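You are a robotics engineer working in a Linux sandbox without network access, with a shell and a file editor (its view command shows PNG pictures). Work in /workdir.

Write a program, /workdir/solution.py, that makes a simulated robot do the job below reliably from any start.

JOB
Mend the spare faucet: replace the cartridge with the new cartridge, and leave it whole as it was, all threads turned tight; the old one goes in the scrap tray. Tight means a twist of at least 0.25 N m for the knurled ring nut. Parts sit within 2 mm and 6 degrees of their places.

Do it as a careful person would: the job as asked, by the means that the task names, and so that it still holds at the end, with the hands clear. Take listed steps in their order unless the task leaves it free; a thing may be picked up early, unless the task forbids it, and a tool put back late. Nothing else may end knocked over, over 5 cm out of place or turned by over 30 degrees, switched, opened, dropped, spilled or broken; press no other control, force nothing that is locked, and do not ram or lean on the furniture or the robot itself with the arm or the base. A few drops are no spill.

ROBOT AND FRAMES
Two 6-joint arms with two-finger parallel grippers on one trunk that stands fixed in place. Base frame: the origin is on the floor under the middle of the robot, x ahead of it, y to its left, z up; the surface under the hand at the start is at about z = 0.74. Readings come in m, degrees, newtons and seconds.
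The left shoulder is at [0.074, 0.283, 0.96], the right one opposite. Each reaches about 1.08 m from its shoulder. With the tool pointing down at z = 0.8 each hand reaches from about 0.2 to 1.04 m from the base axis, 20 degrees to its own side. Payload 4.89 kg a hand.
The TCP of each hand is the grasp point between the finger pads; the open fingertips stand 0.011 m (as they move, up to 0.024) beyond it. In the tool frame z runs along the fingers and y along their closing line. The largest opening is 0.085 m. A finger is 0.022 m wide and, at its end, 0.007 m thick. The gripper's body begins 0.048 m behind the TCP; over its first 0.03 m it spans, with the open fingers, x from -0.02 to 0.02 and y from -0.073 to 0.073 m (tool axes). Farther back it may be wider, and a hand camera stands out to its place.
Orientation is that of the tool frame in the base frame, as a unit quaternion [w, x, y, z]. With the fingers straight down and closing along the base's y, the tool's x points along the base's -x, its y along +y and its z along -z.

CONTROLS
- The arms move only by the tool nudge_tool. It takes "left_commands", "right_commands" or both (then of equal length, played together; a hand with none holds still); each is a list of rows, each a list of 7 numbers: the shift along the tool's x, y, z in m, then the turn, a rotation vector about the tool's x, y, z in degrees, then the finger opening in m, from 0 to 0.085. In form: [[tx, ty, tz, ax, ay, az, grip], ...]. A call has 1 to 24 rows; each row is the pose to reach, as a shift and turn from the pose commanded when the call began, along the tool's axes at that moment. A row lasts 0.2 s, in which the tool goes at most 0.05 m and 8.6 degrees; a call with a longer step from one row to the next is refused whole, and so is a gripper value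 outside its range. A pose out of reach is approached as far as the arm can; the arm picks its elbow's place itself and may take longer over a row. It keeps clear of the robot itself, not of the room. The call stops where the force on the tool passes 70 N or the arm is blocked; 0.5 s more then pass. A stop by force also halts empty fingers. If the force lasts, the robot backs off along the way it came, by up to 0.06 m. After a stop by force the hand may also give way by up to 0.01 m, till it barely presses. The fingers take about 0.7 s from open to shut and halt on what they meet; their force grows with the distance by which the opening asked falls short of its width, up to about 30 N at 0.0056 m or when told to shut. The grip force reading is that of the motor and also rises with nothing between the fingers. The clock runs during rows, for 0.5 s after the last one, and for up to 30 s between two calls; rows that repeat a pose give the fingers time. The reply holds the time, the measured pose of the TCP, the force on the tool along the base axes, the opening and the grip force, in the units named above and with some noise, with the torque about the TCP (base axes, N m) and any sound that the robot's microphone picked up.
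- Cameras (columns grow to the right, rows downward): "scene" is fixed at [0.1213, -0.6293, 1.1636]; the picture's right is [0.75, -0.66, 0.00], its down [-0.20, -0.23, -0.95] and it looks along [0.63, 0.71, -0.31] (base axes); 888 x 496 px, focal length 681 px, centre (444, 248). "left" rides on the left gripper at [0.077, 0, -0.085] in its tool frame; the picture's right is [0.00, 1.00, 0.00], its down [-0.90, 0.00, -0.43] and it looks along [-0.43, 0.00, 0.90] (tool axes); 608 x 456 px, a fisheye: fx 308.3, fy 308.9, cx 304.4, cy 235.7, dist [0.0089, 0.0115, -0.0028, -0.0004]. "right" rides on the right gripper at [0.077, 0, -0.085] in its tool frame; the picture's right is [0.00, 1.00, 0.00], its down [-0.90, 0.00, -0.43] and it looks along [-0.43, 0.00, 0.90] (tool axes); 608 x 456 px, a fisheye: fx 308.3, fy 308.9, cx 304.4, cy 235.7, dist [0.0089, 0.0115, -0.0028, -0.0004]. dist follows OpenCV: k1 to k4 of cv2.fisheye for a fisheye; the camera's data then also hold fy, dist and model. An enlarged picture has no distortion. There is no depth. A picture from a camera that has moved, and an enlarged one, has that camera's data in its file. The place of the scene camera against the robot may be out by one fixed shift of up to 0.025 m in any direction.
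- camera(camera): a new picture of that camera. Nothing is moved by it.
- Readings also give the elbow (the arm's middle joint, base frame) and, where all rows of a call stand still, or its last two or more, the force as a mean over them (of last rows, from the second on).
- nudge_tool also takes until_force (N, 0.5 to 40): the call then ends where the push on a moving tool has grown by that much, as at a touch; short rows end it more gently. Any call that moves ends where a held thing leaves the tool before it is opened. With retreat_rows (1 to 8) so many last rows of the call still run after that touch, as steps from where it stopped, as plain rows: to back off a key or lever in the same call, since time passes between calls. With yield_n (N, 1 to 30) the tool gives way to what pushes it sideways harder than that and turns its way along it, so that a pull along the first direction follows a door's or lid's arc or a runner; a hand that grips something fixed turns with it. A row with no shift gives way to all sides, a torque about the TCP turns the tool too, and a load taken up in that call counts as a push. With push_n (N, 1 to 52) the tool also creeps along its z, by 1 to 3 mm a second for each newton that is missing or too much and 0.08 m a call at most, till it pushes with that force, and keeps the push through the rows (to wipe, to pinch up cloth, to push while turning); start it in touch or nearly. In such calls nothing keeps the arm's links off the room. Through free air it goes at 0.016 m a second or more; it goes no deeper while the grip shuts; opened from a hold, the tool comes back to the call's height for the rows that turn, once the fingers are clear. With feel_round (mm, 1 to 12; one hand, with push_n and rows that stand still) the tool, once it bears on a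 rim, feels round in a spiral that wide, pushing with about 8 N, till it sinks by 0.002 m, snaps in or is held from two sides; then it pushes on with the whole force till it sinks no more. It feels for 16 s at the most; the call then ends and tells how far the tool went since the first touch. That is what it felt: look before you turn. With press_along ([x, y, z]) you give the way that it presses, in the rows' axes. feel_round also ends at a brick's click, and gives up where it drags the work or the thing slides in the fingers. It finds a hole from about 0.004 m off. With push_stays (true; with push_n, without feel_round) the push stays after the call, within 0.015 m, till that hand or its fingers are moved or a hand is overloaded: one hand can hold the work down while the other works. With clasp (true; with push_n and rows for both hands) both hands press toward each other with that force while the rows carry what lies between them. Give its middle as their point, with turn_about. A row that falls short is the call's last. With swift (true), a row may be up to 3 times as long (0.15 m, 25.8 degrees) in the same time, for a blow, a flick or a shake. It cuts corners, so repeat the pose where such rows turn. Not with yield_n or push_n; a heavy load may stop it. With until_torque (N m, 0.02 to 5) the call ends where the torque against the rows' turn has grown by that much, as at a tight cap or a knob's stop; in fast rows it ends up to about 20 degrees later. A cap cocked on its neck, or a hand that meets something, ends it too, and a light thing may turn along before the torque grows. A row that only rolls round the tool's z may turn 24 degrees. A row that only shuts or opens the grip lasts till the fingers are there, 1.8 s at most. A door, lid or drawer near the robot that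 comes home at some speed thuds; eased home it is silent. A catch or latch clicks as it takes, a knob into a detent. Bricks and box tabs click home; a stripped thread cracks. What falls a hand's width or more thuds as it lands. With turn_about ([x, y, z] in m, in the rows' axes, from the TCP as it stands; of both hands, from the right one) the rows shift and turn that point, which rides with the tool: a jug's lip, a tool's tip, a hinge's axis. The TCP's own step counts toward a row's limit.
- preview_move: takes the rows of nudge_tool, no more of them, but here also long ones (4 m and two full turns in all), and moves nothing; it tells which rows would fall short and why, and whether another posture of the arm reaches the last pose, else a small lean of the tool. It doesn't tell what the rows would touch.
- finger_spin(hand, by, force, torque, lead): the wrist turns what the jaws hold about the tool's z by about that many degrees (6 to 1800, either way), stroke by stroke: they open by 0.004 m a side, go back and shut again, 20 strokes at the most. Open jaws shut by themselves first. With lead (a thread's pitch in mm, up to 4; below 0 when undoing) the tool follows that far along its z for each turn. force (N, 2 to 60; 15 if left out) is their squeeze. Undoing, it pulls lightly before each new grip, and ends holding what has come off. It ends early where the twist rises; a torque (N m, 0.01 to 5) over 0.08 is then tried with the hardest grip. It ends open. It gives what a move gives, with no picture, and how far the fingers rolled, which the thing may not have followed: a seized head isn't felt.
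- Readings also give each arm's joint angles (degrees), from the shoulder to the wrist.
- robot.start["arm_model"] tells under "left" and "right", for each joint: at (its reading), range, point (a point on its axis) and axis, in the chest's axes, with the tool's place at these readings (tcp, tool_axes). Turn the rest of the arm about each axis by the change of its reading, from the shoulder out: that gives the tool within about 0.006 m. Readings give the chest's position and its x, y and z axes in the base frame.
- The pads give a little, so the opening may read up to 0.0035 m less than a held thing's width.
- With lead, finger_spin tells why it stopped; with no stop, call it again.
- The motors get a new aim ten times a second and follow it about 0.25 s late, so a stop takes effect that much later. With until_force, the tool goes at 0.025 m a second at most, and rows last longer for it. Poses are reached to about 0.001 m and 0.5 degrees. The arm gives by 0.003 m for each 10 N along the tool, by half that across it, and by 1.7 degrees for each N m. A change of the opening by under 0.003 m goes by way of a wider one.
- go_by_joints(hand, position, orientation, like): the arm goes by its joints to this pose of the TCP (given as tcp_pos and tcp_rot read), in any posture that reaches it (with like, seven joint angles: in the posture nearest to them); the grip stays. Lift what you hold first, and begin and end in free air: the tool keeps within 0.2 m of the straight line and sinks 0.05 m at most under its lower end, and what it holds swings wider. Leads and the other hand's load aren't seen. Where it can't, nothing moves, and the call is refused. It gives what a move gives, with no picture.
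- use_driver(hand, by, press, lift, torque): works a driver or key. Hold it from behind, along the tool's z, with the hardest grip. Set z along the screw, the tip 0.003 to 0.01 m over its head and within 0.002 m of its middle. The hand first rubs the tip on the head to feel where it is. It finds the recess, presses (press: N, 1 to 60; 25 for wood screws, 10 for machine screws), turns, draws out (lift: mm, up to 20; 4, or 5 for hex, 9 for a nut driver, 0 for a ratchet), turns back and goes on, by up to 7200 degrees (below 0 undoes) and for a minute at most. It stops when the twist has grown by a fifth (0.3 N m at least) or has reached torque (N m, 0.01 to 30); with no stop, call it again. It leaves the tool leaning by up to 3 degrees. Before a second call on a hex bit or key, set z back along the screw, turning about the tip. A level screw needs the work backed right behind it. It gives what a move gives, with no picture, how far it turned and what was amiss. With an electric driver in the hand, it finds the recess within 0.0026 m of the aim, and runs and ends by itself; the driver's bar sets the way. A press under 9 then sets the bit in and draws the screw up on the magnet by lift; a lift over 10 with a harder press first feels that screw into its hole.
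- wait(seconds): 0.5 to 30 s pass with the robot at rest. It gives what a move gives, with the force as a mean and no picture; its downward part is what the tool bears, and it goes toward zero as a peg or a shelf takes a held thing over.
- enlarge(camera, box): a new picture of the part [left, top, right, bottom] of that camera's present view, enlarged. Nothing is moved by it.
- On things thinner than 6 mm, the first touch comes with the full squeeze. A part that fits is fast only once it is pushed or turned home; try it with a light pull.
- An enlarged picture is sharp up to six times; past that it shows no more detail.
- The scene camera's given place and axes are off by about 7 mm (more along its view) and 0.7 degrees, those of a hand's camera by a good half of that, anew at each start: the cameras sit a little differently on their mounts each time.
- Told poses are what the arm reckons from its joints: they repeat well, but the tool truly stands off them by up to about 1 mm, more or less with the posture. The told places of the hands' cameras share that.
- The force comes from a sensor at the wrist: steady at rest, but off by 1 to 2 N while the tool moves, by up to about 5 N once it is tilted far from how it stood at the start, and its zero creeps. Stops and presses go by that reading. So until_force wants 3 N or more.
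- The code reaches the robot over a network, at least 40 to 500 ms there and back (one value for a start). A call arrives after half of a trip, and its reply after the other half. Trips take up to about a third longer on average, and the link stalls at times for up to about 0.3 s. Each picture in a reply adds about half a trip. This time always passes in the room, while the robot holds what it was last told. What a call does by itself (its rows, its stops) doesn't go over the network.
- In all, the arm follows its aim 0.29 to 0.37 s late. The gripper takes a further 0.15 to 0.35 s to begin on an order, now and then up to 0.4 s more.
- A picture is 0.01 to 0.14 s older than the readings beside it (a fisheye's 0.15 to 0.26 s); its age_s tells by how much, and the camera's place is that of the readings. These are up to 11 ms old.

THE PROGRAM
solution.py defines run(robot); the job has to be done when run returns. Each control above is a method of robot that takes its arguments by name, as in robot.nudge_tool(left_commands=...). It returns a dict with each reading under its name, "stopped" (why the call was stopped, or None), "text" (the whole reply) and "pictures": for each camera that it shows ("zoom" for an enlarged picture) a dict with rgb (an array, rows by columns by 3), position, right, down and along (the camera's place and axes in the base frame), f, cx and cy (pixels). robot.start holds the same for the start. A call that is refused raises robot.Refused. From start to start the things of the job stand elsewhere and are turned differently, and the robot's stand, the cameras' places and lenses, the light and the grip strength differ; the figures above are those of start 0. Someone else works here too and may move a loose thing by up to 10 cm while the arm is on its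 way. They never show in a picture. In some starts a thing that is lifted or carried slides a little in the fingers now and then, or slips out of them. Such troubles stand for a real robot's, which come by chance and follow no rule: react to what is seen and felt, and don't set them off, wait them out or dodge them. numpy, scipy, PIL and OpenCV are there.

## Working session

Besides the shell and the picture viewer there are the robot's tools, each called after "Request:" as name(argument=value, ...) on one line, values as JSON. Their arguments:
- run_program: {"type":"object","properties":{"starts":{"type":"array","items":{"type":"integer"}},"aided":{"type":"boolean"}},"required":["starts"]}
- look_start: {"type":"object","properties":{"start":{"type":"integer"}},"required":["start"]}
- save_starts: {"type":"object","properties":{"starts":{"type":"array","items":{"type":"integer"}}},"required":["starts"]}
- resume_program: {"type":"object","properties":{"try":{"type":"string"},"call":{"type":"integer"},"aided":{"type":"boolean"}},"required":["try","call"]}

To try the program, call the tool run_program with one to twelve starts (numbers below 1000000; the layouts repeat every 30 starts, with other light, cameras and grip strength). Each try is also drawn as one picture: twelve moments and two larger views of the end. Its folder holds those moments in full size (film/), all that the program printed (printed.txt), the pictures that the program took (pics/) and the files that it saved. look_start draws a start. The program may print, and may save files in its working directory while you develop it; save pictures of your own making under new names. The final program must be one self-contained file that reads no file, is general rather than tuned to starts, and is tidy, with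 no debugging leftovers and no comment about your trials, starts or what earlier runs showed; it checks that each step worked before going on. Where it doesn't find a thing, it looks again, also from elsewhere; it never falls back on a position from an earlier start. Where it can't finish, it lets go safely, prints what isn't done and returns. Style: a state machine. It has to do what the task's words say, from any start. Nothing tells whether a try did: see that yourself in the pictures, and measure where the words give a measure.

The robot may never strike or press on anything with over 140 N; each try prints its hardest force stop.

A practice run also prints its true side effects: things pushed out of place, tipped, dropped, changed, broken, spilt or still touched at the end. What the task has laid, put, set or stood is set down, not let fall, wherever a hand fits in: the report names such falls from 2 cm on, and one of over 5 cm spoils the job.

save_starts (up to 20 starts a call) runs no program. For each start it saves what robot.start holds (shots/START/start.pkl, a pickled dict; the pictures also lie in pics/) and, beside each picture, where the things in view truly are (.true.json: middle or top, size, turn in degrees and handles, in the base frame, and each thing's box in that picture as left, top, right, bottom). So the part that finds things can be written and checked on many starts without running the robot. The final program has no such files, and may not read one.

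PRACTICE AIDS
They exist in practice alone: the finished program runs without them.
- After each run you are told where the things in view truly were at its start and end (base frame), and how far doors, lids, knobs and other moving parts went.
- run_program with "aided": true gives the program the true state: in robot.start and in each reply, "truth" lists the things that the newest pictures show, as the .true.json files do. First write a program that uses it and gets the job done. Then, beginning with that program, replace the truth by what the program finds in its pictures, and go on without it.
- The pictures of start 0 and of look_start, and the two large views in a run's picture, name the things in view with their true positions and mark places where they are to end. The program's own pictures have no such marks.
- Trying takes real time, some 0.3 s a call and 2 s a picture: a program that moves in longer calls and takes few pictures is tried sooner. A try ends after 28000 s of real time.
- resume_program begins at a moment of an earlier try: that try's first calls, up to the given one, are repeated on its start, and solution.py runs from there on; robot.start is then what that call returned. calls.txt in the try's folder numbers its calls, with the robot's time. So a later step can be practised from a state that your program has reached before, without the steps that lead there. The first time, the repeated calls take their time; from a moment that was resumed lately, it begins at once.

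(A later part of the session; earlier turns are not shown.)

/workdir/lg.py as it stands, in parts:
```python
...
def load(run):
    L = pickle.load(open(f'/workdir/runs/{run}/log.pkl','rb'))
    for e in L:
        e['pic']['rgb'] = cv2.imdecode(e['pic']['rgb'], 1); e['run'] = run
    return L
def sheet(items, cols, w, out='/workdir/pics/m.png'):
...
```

View /workdir/pics/m.png

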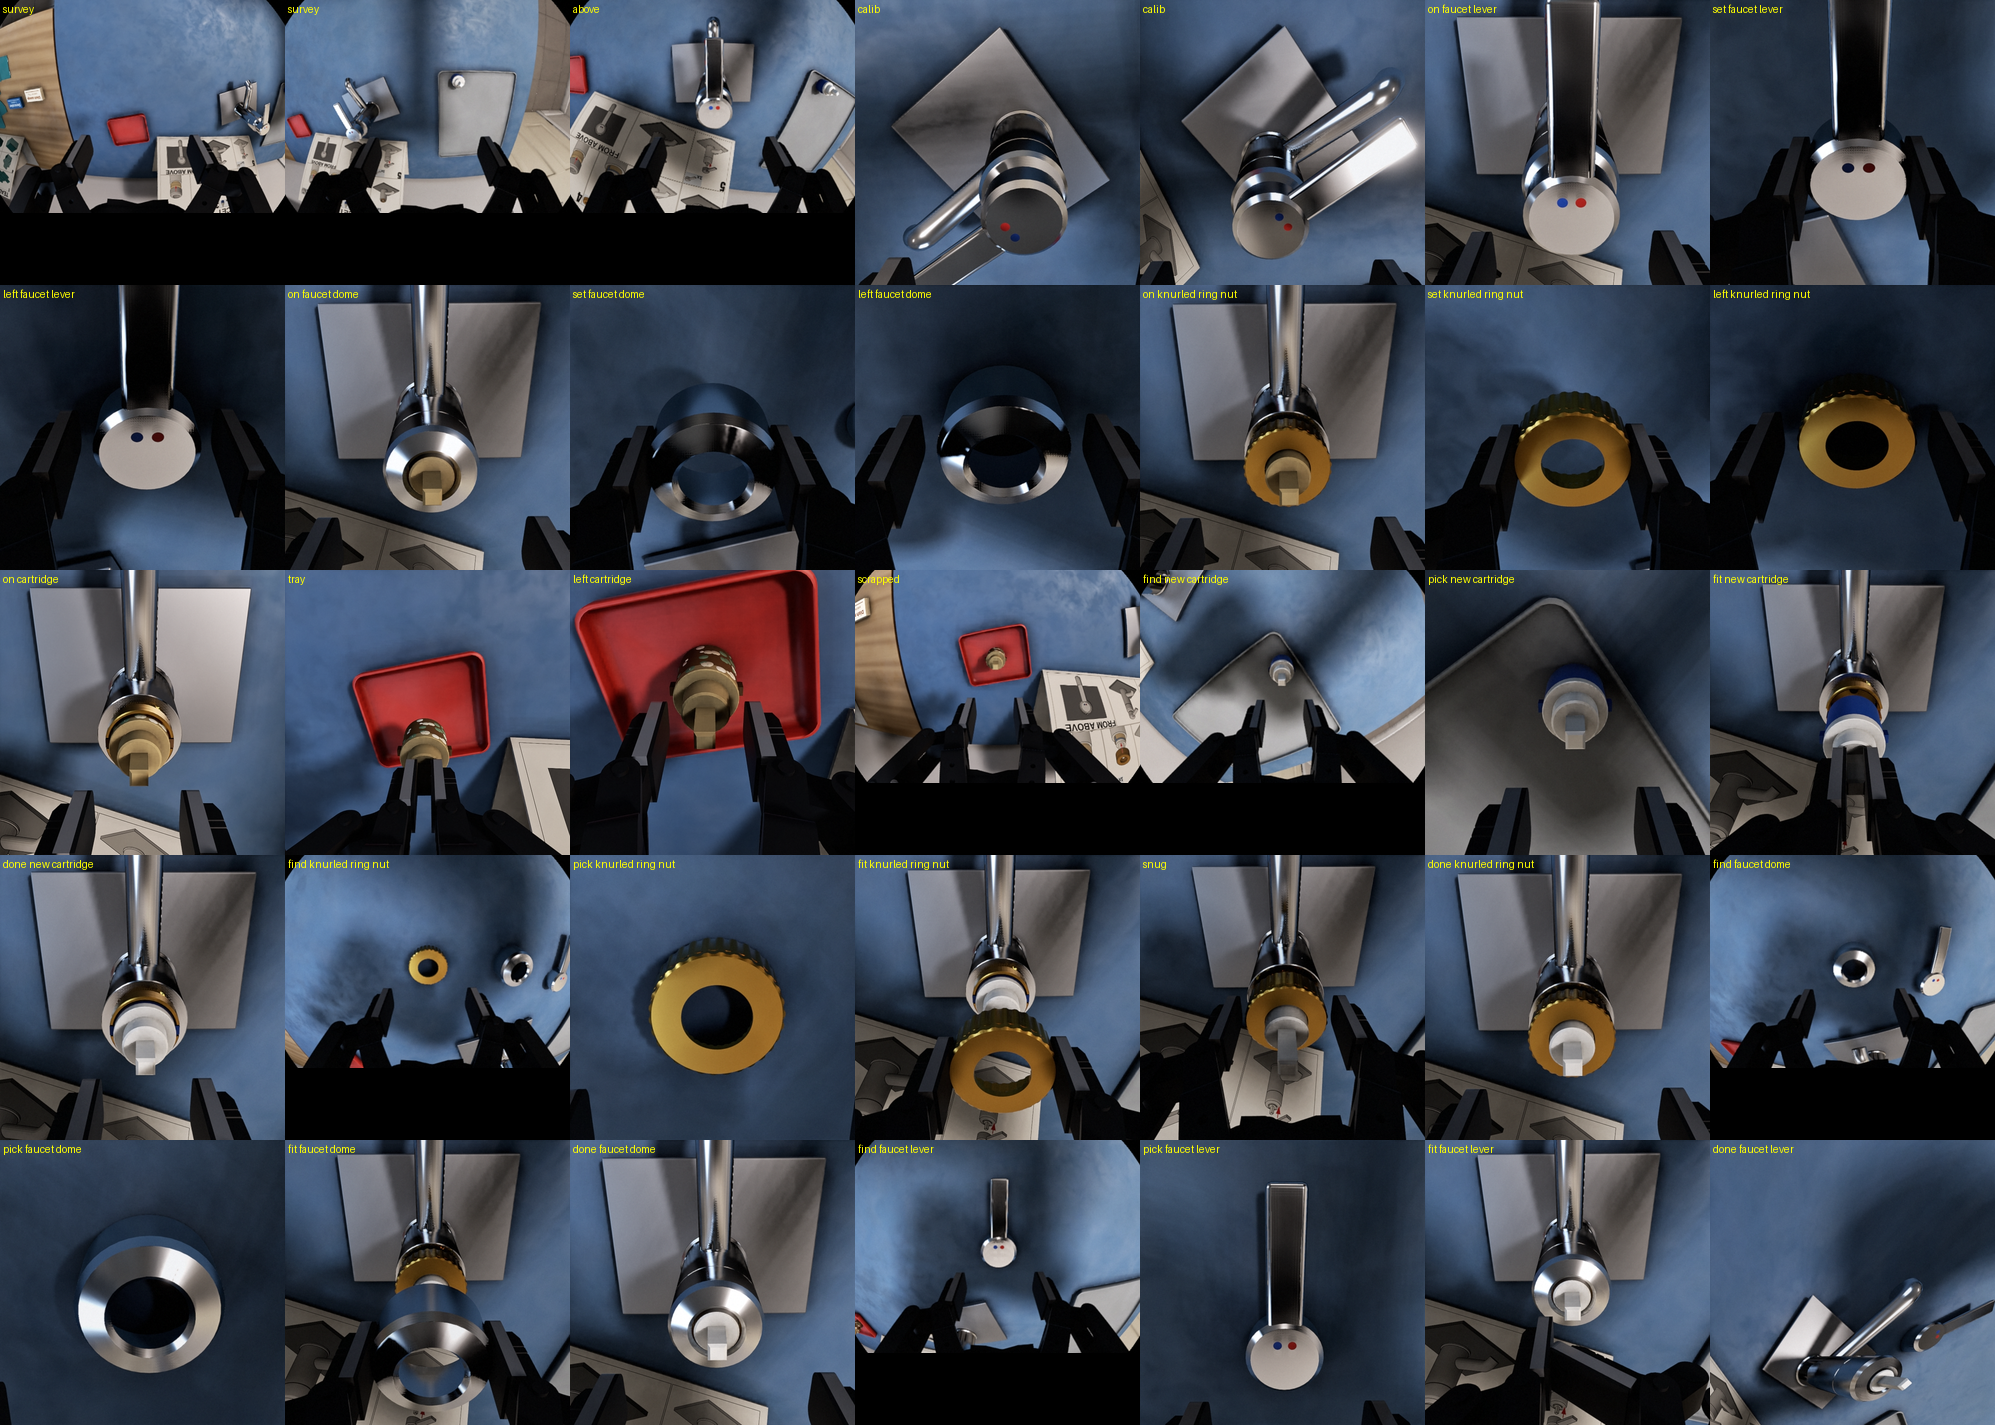

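```bash
cd /workdir && ls && cat base.py
```

```text
base.py
e.py
lg.py
mont.py
pics
runs
shots
solution.py
start0
tl.py
import math
import numpy as np
import cv2
np.set_printoptions(precision=4, suppress=True, linewidth=200)
from scipy.spatial.transform import Rotation as Rot

def rot_of(q):
    return Rot.from_quat([q[1], q[2], q[3], q[0]]).as_matrix()

def quat_of(R):
    x, y, z, w = Rot.from_matrix(R).as_quat()
    return [float(w), float(x), float(y), float(z)]

def Rz(d): return Rot.from_euler('z', d, degrees=True).as_matrix()
def Ry(d): return Rot.from_euler('y', d, degrees=True).as_matrix()
def Rx(d): return Rot.from_euler('x', d, degrees=True).as_matrix()
DOWN = np.diag([-1.0, 1.0, -1.0])
def down(yaw, pitch=0.0):
    return Rz(yaw) @ Ry(-pitch) @ DOWN

class Arm:
    def __init__(s, robot, side):
        s.robot, s.side = robot, side
        s.r = robot.start
        s.p = np.array(s.r[side + '_tcp_pos']); s.R = rot_of(s.r[side + '_tcp_rot'])
        s.grip = 0.085
    def meas(s, r=None):
        r = r or s.r
        return np.array(r[s.side + '_tcp_pos']), rot_of(r[s.side + '_tcp_rot'])
    def show(s, tag=''):
        r = s.r; k = s.side
        p, R = s.meas()
        print(tag, 't', r['time_s'], 'p', p, 'yaw %.1f' % np.degrees(np.arctan2(-R[1,0], -R[0,0])), 'F', r[k+'_contact_force'], 'T', r[k+'_ft_torque'], 'w', r[k+'_width'], 'g', r[k+'_grasp_force'])
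    def move(s, p=None, R=None, grip=None, step=0.045, ang=8.0, hold=0, **kw):
        p = s.p if p is None else np.array(p, float); R = s.R if R is None else R
        if grip is not None: s.grip = grip
        while True:
            d = s.R.T @ (p - s.p); w = Rot.from_matrix(s.R.T @ R).as_rotvec(degrees=True)
            n = max(1, math.ceil(np.linalg.norm(d) / step - 1e-6), math.ceil(np.linalg.norm(w) / ang - 1e-6))
            m = min(n, 24 - hold)
            rows = [[*(d * i / n), *(w * i / n), s.grip] for i in range(1, m + 1)]
            if m == n: rows += [rows[-1]] * hold
            rows = [[float(x) for x in r] for r in rows]
            s.r = s.robot.nudge_tool(**{s.side + '_commands': rows}, **kw)
            if s.r['stopped'] or 'heard' in s.r['text']: s.show('      !'); extra(s.r)
            if s.r['stopped'] or 'push_n' in kw or 'yield_n' in kw:
                s.p, s.R = s.meas(); return s.r
            s.p = s.p + s.R @ (d * m / n); s.R = s.R @ Rot.from_rotvec(w * m / n, degrees=True).as_matrix()
            if m == n: return s.r
    def sync(s, r):
        s.r = r; s.p, s.R = s.meas(); return r

def project(pic, P):
    P = np.asarray(P, float)
    d = P - np.asarray(pic['position'])
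    x, y, z = d @ pic['right'], d @ pic['down'], d @ pic['along']
    if pic.get('model') == 'fisheye':
        r = np.hypot(x, y) + 1e-12
        th = np.arctan2(r, z); k = pic['dist']; t2 = th * th
        td = th * (1 + t2 * (k[0] + t2 * (k[1] + t2 * (k[2] + t2 * k[3]))))
        return np.stack([pic['cx'] + pic['f'] * td * x / r, pic['cy'] + pic['fy'] * td * y / r], -1)
    return np.stack([pic['cx'] + pic['f'] * x / z, pic['cy'] + pic['f'] * y / z], -1)

CAM = {'position': np.array([0.077, 0, -0.085]), 'right': np.array([0, 1., 0]), 'down': np.array([-0.9025, 0, -0.4308]), 'along': np.array([-0.4308, 0, 0.9025])}
SC = {}
def campic(arm):
    p, R = arm.meas()
    c = {k: R @ v for k, v in CAM.items()}; c['position'] = c['position'] + p
    c.update({'f': 308.3, 'cx': 304.4, 'cy': 235.7, 'fy': 308.9, 'dist': [0.0089, 0.0115, -0.0028, -0.0004], 'model': 'fisheye'})
    return c
def zoom(arm, P, rad, cam=None):
    if cam and not SC: SC.update(arm.robot.start['pictures'].get('scene') or arm.robot.camera(camera='scene')['pictures']['scene'])
    c = campic(arm) if cam is None else SC
    uv = project(c, P); h = c['f'] * rad / np.linalg.norm(np.array(P) - c['position'])
    W, H = (608, 456) if cam is None else (888, 496)
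    box = [int(max(0, uv[0] - h)), int(max(0, uv[1] - h)), int(min(W, uv[0] + h)), int(min(H, uv[1] + h))]
    r = arm.robot.enlarge(camera=cam or arm.side, box=box)
    return r['pictures']['zoom']
def view(arm, P, dist, yaw, elev):
    """camera looks at P from dist, with heading yaw, elev degrees below horizontal"""
    R = down(yaw, 64.5 - elev)
    c = np.array(P) - dist * (R @ CAM['along'])
    return c - R @ CAM['position'], R
def tr(r, *names):
    for t in r.get('truth', []):
        if 'centre' in t and (not names or t['name'] in names): print('   ', t['name'], t['centre'], t['size'], t['yaw'], t['tilt'], t['foot_top_z'], {k:v for k,v in t.items() if k not in ('name','centre','size','yaw','tilt','foot_top_z')})
def extra(r):
    for l in r['text'].split('\n'):
        if not l.startswith(('left_','right_','chest','time_s','left joints','right joints')): print('   >', l)
def roll(A, deg, dz=0.0, grip=None, rate=24, **kw):
    n = math.ceil(abs(deg)/rate)
    if grip is not None: A.grip = grip
    rows = [[0,0,dz*i/n,0,0,deg*i/n,A.grip] for i in range(1,n+1)]
    A.r = A.robot.nudge_tool(**{A.side+'_commands': rows}, **kw)
    if A.r['stopped'] or 'push_n' in kw: A.sync(A.r); extra(A.r)
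    else:
        A.p = A.p + A.R[:,2]*dz; A.R = A.R @ Rz(deg)
        extra(A.r)
```

```bash
cd /workdir && cat e.py && cat lg.py tl.py mont.py && ls runs* 2>/dev/null | head -50
```

```text
import pickle
LOG = []
def pathmove(A, pts, step=0.04, **kw):
    """pts: list of (p, yaw)"""
    rows = []; p0, R0 = A.p, A.R
    p, y = A.p, A.yaw
    seq = []
    for q, yq in pts:
        q = np.array(q, float); d = np.linalg.norm(q - p)
        n = max(1, math.ceil(d / step), math.ceil(abs(yq - y) / (8.0 if d > 1e-6 else 23)))
        seq += [(p + (q - p) * i / n, y + (yq - y) * i / n) for i in range(1, n + 1)]
        p, y = q, yq
    for k in range(0, len(seq), 24):
        part = seq[k:k + 24]
        rows = [[*map(float, A.R.T @ (q - A.p)), 0, 0, float(A.yaw - yq), A.grip] for q, yq in part]
        A.r = A.robot.nudge_tool(**{A.side + '_commands': rows}, **kw)
        if A.r['stopped'] or 'heard' in A.r['text']: A.show('      !'); extra(A.r)
        if A.r['stopped']:
            A.p = A.meas()[0]; return A.r
        A.p, A.yaw = part[-1]; A.R = down(A.yaw)
    return A.r
class Lost(Exception): pass
def run(robot):
    try: job(robot)
    except Lost as e: print('LOST', e)
    finally: pickle.dump(LOG, open('log.pkl', 'wb'))
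def job(robot):
    T = {}
    def note(r):
        for t in r.get('truth', []):
            if 'centre' in t:
                o = T.get(t['name'])
                if o and np.linalg.norm(np.subtract(o['centre'], t['centre'])) > 0.004 and t['name'] != held[0]: print('   MOVED', r.get('time_s'), t['name'], o['centre'], o['yaw'], '->', t['centre'], t['yaw'], t['tilt'])
                T[t['name']] = t
    held = [None]
    note(robot.start)
    L, R = Arm(robot, 'left'), Arm(robot, 'right'); L.yaw = R.yaw = 0.0; L.R = R.R = down(0)
    def rec(tag, A, r, key):
        note(r); pic = dict(r['pictures'][key]); pic['rgb'] = cv2.imencode('.png', pic['rgb'])[1]
        LOG.append(dict(tag=tag, side=A.side, pose=A.meas(), width=A.r[A.side + '_width'], truth=dict(T), pic=pic, held=held[0]))
        if held[0]:
            p, Q = A.meas(); t = T[held[0]]
            print('   in hand', tag, held[0], (Q.T @ (np.array(t['centre']) - p) * 1000).round(1), 'yaw', round((t['yaw'] + 90 - A.yaw + 180) % 360 - 180), 'tilt', t['tilt'])
    def resync(A):
        A.r = robot.wait(seconds=0.5); p, Q = A.meas()
        y = np.degrees(np.arctan2(-Q[1, 0], -Q[0, 0])); dy = (y - A.yaw + 180) % 360 - 180
        if np.linalg.norm(p - A.p) > 0.0008 or abs(dy) > 0.5: print('   drift', ((p - A.p) * 1000).round(1), round(dy, 1))
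        A.p = p; A.yaw += dy; A.R = down(A.yaw)
    def wide(tag, A): resync(A); rec(tag, A, robot.camera(camera=A.side), A.side)
    def look(tag, A, pts):
        resync(A); uv = project(campic(A), np.array(pts)); lo, hi = uv.min(0) - 8, uv.max(0) + 8
        box = [int(max(0, lo[0])), int(max(0, lo[1])), int(min(608, hi[0])), int(min(456, hi[1]))]
        rec(tag, A, robot.enlarge(camera=A.side, box=box), 'zoom')
    def cube(c, r, z0, z1): return [[c[0] + a * r, c[1] + b * r, z] for a in (-1, 1) for b in (-1, 1) for z in (z0, z1)]
    def faucet():
        t = T['spare faucet']; y = t['yaw'] + 90
        return np.array(t['centre'][:2]) + 0.0425 * Rz(y)[:2, 0], y
    def fpts(top):
        c, y = faucet()
        return [np.array([*c, 0.748]) + Rz(y) @ [a, b, 0] for a in (-0.085, 0.045) for b in (-0.085, 0.085)] + cube(c, 0.027, 0.84, top)
    def carry(A, pts, **kw):
        r = pathmove(A, pts, step=0.03, **kw)
        if A.r[A.side + '_width'] < 0.004: lost(A)
        return r
    def lost(A):
        print('dropped', held[0], 'at', A.meas()[0]); name = held[0]; held[0] = None
        A.grip = 0.085; pathmove(A, [([A.p[0] - 0.05, A.p[1], 1.0], A.yaw)]); wide('lost', A); note(robot.camera(camera='scene')); print(T[name])
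        c = T[name]['centre']; pathmove(A, [([*c[:2], 0.94], 0)]); look('lost zoom', A, cube(c, 0.07, 0.74, 0.8))
        raise Lost(name)
    def slow(A, z, f=4):
        A.move([A.p[0], A.p[1], z], step=0.0015, until_force=f); A.R = down(A.yaw)
        if held[0] and A.r[A.side + '_width'] < 0.004: lost(A)
    GR = {'faucet lever': (0.902, 0.06, 0.764), 'faucet dome': (0.868, 0.07, 0.768), 'knurled ring nut': (0.869, 0.065, 0.763), 'cartridge': (0.899, 0.035, 0.815), 'new cartridge': (0.899, 0.035, 0.815)}
    def over_faucet(A, tag, z, top, mv=pathmove):
        for i in range(3):
            c, y = faucet()
            mv(A, [([*A.p[:2], max(z, A.p[2])], A.yaw), ([*c, z], y)])
            look(tag, A, fpts(top) + (cube(A.p, 0.025, A.p[2] - 0.02, A.p[2]) if held[0] else []))
            if np.linalg.norm(faucet()[0] - c) < 0.002: return c, y
    def close(A, name):
        A.move(grip=0.0); held[0] = name; A.show('grip ' + name)
    def take_off(A, name):
        z, w, _ = GR[name]; A.grip = w
        c, y = over_faucet(A, 'on ' + name, 0.94, 0.9)
        pathmove(A, [([*c, z], y)], step=0.02); close(A, name)
        if name == 'knurled ring nut': unscrew(A, y)
        carry(A, [([*c, A.p[2] + 0.01], A.yaw), ([*c, 0.935], A.yaw)])
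    def set_down(A, name, xy, dz=0.0):
        z = GR[name][2] + dz
        carry(A, [([*xy, A.p[2]], 0), ([*xy, z + 0.06], 0)])
        if name == 'cartridge':
            look('tray', A, cube(xy, 0.09, 0.74, 0.80)); xy = T['scrap tray']['centre'][:2]
            carry(A, [([*xy, z + 0.06], 0)])
        else: look('set ' + name, A, cube(xy, 0.04, 0.74, z + 0.06))
        carry(A, [([*xy, z + 0.008], 0)]); slow(A, z - 0.006)
        A.move(grip=GR[name][1]); look('left ' + name, A, cube(xy, 0.04, 0.74, z)); held[0] = None
        pathmove(A, [([*xy, 0.94], 0)])
    def where(name):
        t = T[name]; c = np.array(t['centre'][:2]); y = 0
        if name == 'faucet lever': y = t['yaw'] + 90; c = c + 0.033 * Rz(y)[:2, 0]
        if name == 'new cartridge': y = t['yaw'] % 180 - 90
        return c, y, t['foot_top_z'][0] - 0.74
    def pick(A, name):
        A.grip = GR[name][1]
        for i in range(3):
            c, y, dz = where(name); z = GR[name][2] + dz
            pathmove(A, ([([*A.p[:2], 0.94], A.yaw), ([*c, 0.94], y)] if i == 0 else []) + [([*c, z + 0.07], y)])
            if i == 0: wide('find ' + name, A)
            look('pick ' + name, A, cube(c, 0.04, 0.74, z) + ([[*(c - 0.095 * Rz(y)[:2, 0]), 0.76]] if 'lever' in name else []))
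            if np.linalg.norm(where(name)[0] - c) < 0.002: break
        pathmove(A, [([*c, z], y)], step=0.02); close(A, name)
    def unscrew(A, y):
        hd = heading(A); A.move(grip=0.058); held[0] = None; roll(A, y - (hd - 155)); 
        for i in range(6):
            A.move(grip=0.0)
            if i == 0:
                A.move(A.p - [0, 0, 0.004])
                for k in range(3): roll(A, -4, rate=2); A.show('break')
                roll(A, -8, dz=-0.004); roll(A, -290, dz=-0.0012)
            else: roll(A, -310, dz=-0.0013)
            A.show('undo'); p0 = A.p.copy()
            if i >= 2:
                A.move(p0 + [0, 0, 0.003], hold=2); A.show('pull')
                if A.r[A.side + '_contact_force'][2] > -3: break
                A.move(p0)
            A.move(grip=0.058); roll(A, 310)
        A.yaw = hd + 155; held[0] = 'knurled ring nut'
        carry(A, [([*A.p[:2], 0.935], A.yaw)]); carry(A, [(A.p, 0)])
    def heading(A):
        s = 1 if A.side == 'left' else -1; d = A.p[:2] - [0.06, 0.42 * s]
        return np.degrees(np.arctan2(d[1], d[0]) + s * np.arcsin(0.133 / np.linalg.norm(d)))
    def put_on(A, name):
        z = GR[name][0]
        c, y = over_faucet(A, 'fit ' + name, 0.935, 0.9, carry)
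        t = T[name]; off = where(name)[0] - A.meas()[0][:2]; c = c - off
        if name == 'faucet lever': y -= (t['yaw'] + 90 - A.yaw + 180) % 360 - 180
        if np.linalg.norm(off) < 0.0013: c = c + off
        carry(A, [([*c, 0.93], y)])
        A.move([*c, z + 0.012], step=0.004, until_force=5); A.R = down(A.yaw)
        slow(A, z - 0.004); A.show('seated')
        A.move(A.p - [0, 0, 0.005], hold=2); A.show('pressed'); A.p = A.p + [0, 0, 0.0]; A.move(A.p + [0, 0, 0.004])
        held[0] = None
        if name == 'knurled ring nut': screw(A, y)
        A.move(grip=GR[name][1]); pathmove(A, [([*A.p[:2], 0.94], A.yaw)]); pathmove(A, [(A.p, y)])
        look('done ' + name, A, fpts(0.9)); print(T[name])
    def screw(A, y):
        hd = heading(A); A.move(grip=0.058); A.move([*faucet()[0], A.p[2]]); roll(A, y - (hd + 155))
        for i in range(6):
            A.move(grip=0.0445); A.move(A.p - [0, 0, 0.0015])
            roll(A, 310, dz=0.0013, rate=15, until_torque=0.15); A.show('screw')
            if A.r['stopped']: break
            A.move(A.p + [0, 0, 0.0015], grip=0.058); roll(A, -310)
        A.move(grip=0.058); p, Q = A.meas(); A.p = p; A.yaw = np.degrees(np.arctan2(-Q[1, 0], -Q[0, 0])); A.yaw = hd + (A.yaw - hd + 180) % 360 - 180; A.R = down(A.yaw)
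        pathmove(A, [([*faucet()[0], 0.869], A.yaw)]); pathmove(A, [(A.p, y)]); A.show('free'); look('snug', A, fpts(0.9))
        A.move(grip=0.0); A.move(A.p - [0, 0, 0.005]); A.show('press'); n = 0
        for k in range(10):
            roll(A, 3); A.yaw -= 3; tq = [A.r[A.side + '_ft_torque'][2]] + [robot.wait(seconds=0.5)[A.side + '_ft_torque'][2] for _ in range(2)]; print('tighten', tq, A.r[A.side + '_contact_force'])
            if np.median(tq) > 0.45: break
        A.p = A.p + [0, 0, 0.0]
    pathmove(R, [([0.55, -0.3, 1.08], 0)]); wide('survey', R)
    pathmove(L, [([0.55, 0.25, 1.08], 0)]); wide('survey', L)
    pathmove(R, [([0.5, -0.42, 1.05], 0)])
    c, y = faucet()
    pathmove(L, [([*c, 0.97], y)]); wide('above', L); c, y = faucet(); pathmove(L, [([*c, 0.95], y)])
    for yy in (heading(L) - 90, heading(L) + 90):
        pathmove(L, [(L.p, yy)]); look('calib', L, fpts(0.9))
    pathmove(L, [(L.p, y)])
    spots = {'faucet lever': [0.46, 0.14], 'faucet dome': [0.43, 0.02], 'knurled ring nut': [0.43, -0.1]}
    def retry(name, first, again):
        for i in range(4):
            try: return (again if i else first)()
            except Lost:
                if T[name]['tilt'] > 5 or T[name]['foot_top_z'][0] > 0.75: raise
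    for name in spots:
        retry(name, lambda: (take_off(L, name), set_down(L, name, spots[name])), lambda: (pick(L, name), carry(L, [([*L.p[:2], 0.935], L.yaw)]), set_down(L, name, spots[name])))
    pathmove(L, [([0.5, 0.42, 1.0], 0)])
    take_off(R, 'cartridge'); set_down(R, 'cartridge', T['scrap tray']['centre'][:2], 0.004); wide('scrapped', R)
    pathmove(R, [([0.5, -0.42, 1.05], 0)])
    for name in ('new cartridge', 'knurled ring nut', 'faucet dome', 'faucet lever'):
        f = lambda: (pick(L, name), put_on(L, name)); retry(name, f, f)
import pickle, cv2, numpy as np, glob
from PIL import Image, ImageDraw
def load(run):
    L = pickle.load(open(f'/workdir/runs/{run}/log.pkl','rb'))
    for e in L:
        e['pic']['rgb'] = cv2.imdecode(e['pic']['rgb'], 1); e['run'] = run
    return L
def sheet(items, cols, w, out='/workdir/pics/m.png'):
    ims=[]
    for lab, a in items:
        i=Image.fromarray(a); i=i.resize((w,int(i.height*w/i.width)),Image.LANCZOS); ImageDraw.Draw(i).text((3,3),str(lab),fill=(255,255,0)); ims.append(i)
    rows=[ims[i:i+cols] for i in range(0,len(ims),cols)]
    M=Image.new('RGB',(cols*w,sum(max(i.height for i in r) for r in rows))); y=0
    for r in rows:
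        for k,i in enumerate(r): M.paste(i,(k*w,y))
        y+=max(i.height for i in r)
    M.save(out)
import json,pickle,glob,os
def truth(s):
    T={}
    for c in ['scene','left','right']:
        for t in json.load(open(f'shots/{s}/pics/000_{c}.true.json'))['things']:
            if 'centre' in t: T[t['name']]=t
    return T
def start(s): return pickle.load(open(f'shots/{s}/start.pkl','rb'))
import sys,glob
from PIL import Image, ImageDraw
out=sys.argv[1]; cols=int(sys.argv[2]); w=int(sys.argv[3]); fs=sys.argv[4:]
ims=[]
for f in fs:
    i=Image.open(f).convert('RGB'); i=i.resize((w,int(i.height*w/i.width)),Image.LANCZOS); ImageDraw.Draw(i).text((3,3),'/'.join(f.split('/')[-3:]).replace('/pics',''),fill=(255,255,0)); ims.append(i)
rows=[ims[i:i+cols] for i in range(0,len(ims),cols)]
H=sum(max(i.height for i in r) for r in rows)
M=Image.new('RGB',(cols*w,H)); y=0
for r in rows:
    for k,i in enumerate(r): M.paste(i,(k*w,y))
    y+=max(i.height for i in r)
M.save(out)
003_start0
004_start0
005_start0
006_start0
007_start0
008_start0
009_start0
009_start1
009_start2
010_start1
011_start1
012_start1
013_start1
014_start1
015_start1
016_start1
017_start1
018_start3
018_start4
018_start7
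019_start10
019_start12
019_start15
019_start17
019_start2
019_start5
019_start6
019_start9
```

```bash
cd /workdir && python3 -c "
import lg
L=lg.load('019_start2')
print([(i,e['tag'],e['side'],e['pic']['rgb'].shape) for i,e in enumerate(L)])
lg.sheet([(f'{i} '+e['tag'],e['pic']['rgb']) for i,e in enumerate(L)][:18],6,320,'pics/m.png')
lg.sheet([(f'{i} '+e['tag'],e['pic']['rgb']) for i,e in enumerate(L)][18:],6,320,'pics/m2.png')
"; python3 mont.py pics/m3.png 3 640 start0/pics/000_scene.png start0/pics/000_left.png start0/pics/000_right.png
```

```text
[(0, 'survey', 'right', (456, 608, 3)), (1, 'survey', 'left', (456, 608, 3)), (2, 'above', 'left', (456, 608, 3)), (3, 'calib', 'left', (608, 608, 3)), (4, 'calib', 'left', (608, 608, 3)), (5, 'on faucet lever', 'left', (608, 608, 3)), (6, 'set faucet lever', 'left', (608, 608, 3)), (7, 'left faucet lever', 'left', (608, 608, 3)), (8, 'on faucet dome', 'left', (608, 608, 3)), (9, 'set faucet dome', 'left', (608, 608, 3)), (10, 'left faucet dome', 'left', (608, 608, 3)), (11, 'on knurled ring nut', 'left', (608, 608, 3)), (12, 'set knurled ring nut', 'left', (608, 608, 3)), (13, 'left knurled ring nut', 'left', (608, 608, 3)), (14, 'on cartridge', 'right', (608, 608, 3)), (15, 'tray', 'right', (608, 608, 3)), (16, 'left cartridge', 'right', (608, 608, 3)), (17, 'scrapped', 'right', (456, 608, 3)), (18, 'find new cartridge', 'left', (456, 608, 3)), (19, 'pick new cartridge', 'left', (608, 608, 3)), (20, 'fit new cartridge', 'left', (608, 608, 3)), (21, 'done new cartridge', 'left', (608, 608, 3)), (22, 'find knurled ring nut', 'left', (456, 608, 3)), (23, 'pick knurled ring nut', 'left', (608, 608, 3)), (24, 'fit knurled ring nut', 'left', (608, 608, 3)), (25, 'snug', 'left', (608, 608, 3)), (26, 'done knurled ring nut',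 'left', (608, 608, 3)), (27, 'find faucet dome', 'left', (456, 608, 3)), (28, 'pick faucet dome', 'left', (608, 608, 3)), (29, 'fit faucet dome', 'left', (608, 608, 3)), (30, 'done faucet dome', 'left', (608, 608, 3)), (31, 'find faucet lever', 'left', (456, 608, 3)), (32, 'pick faucet lever', 'left', (608, 608, 3)), (33, 'fit faucet lever', 'left', (608, 608, 3)), (34, 'done faucet lever', 'left', (608, 608, 3))]
```

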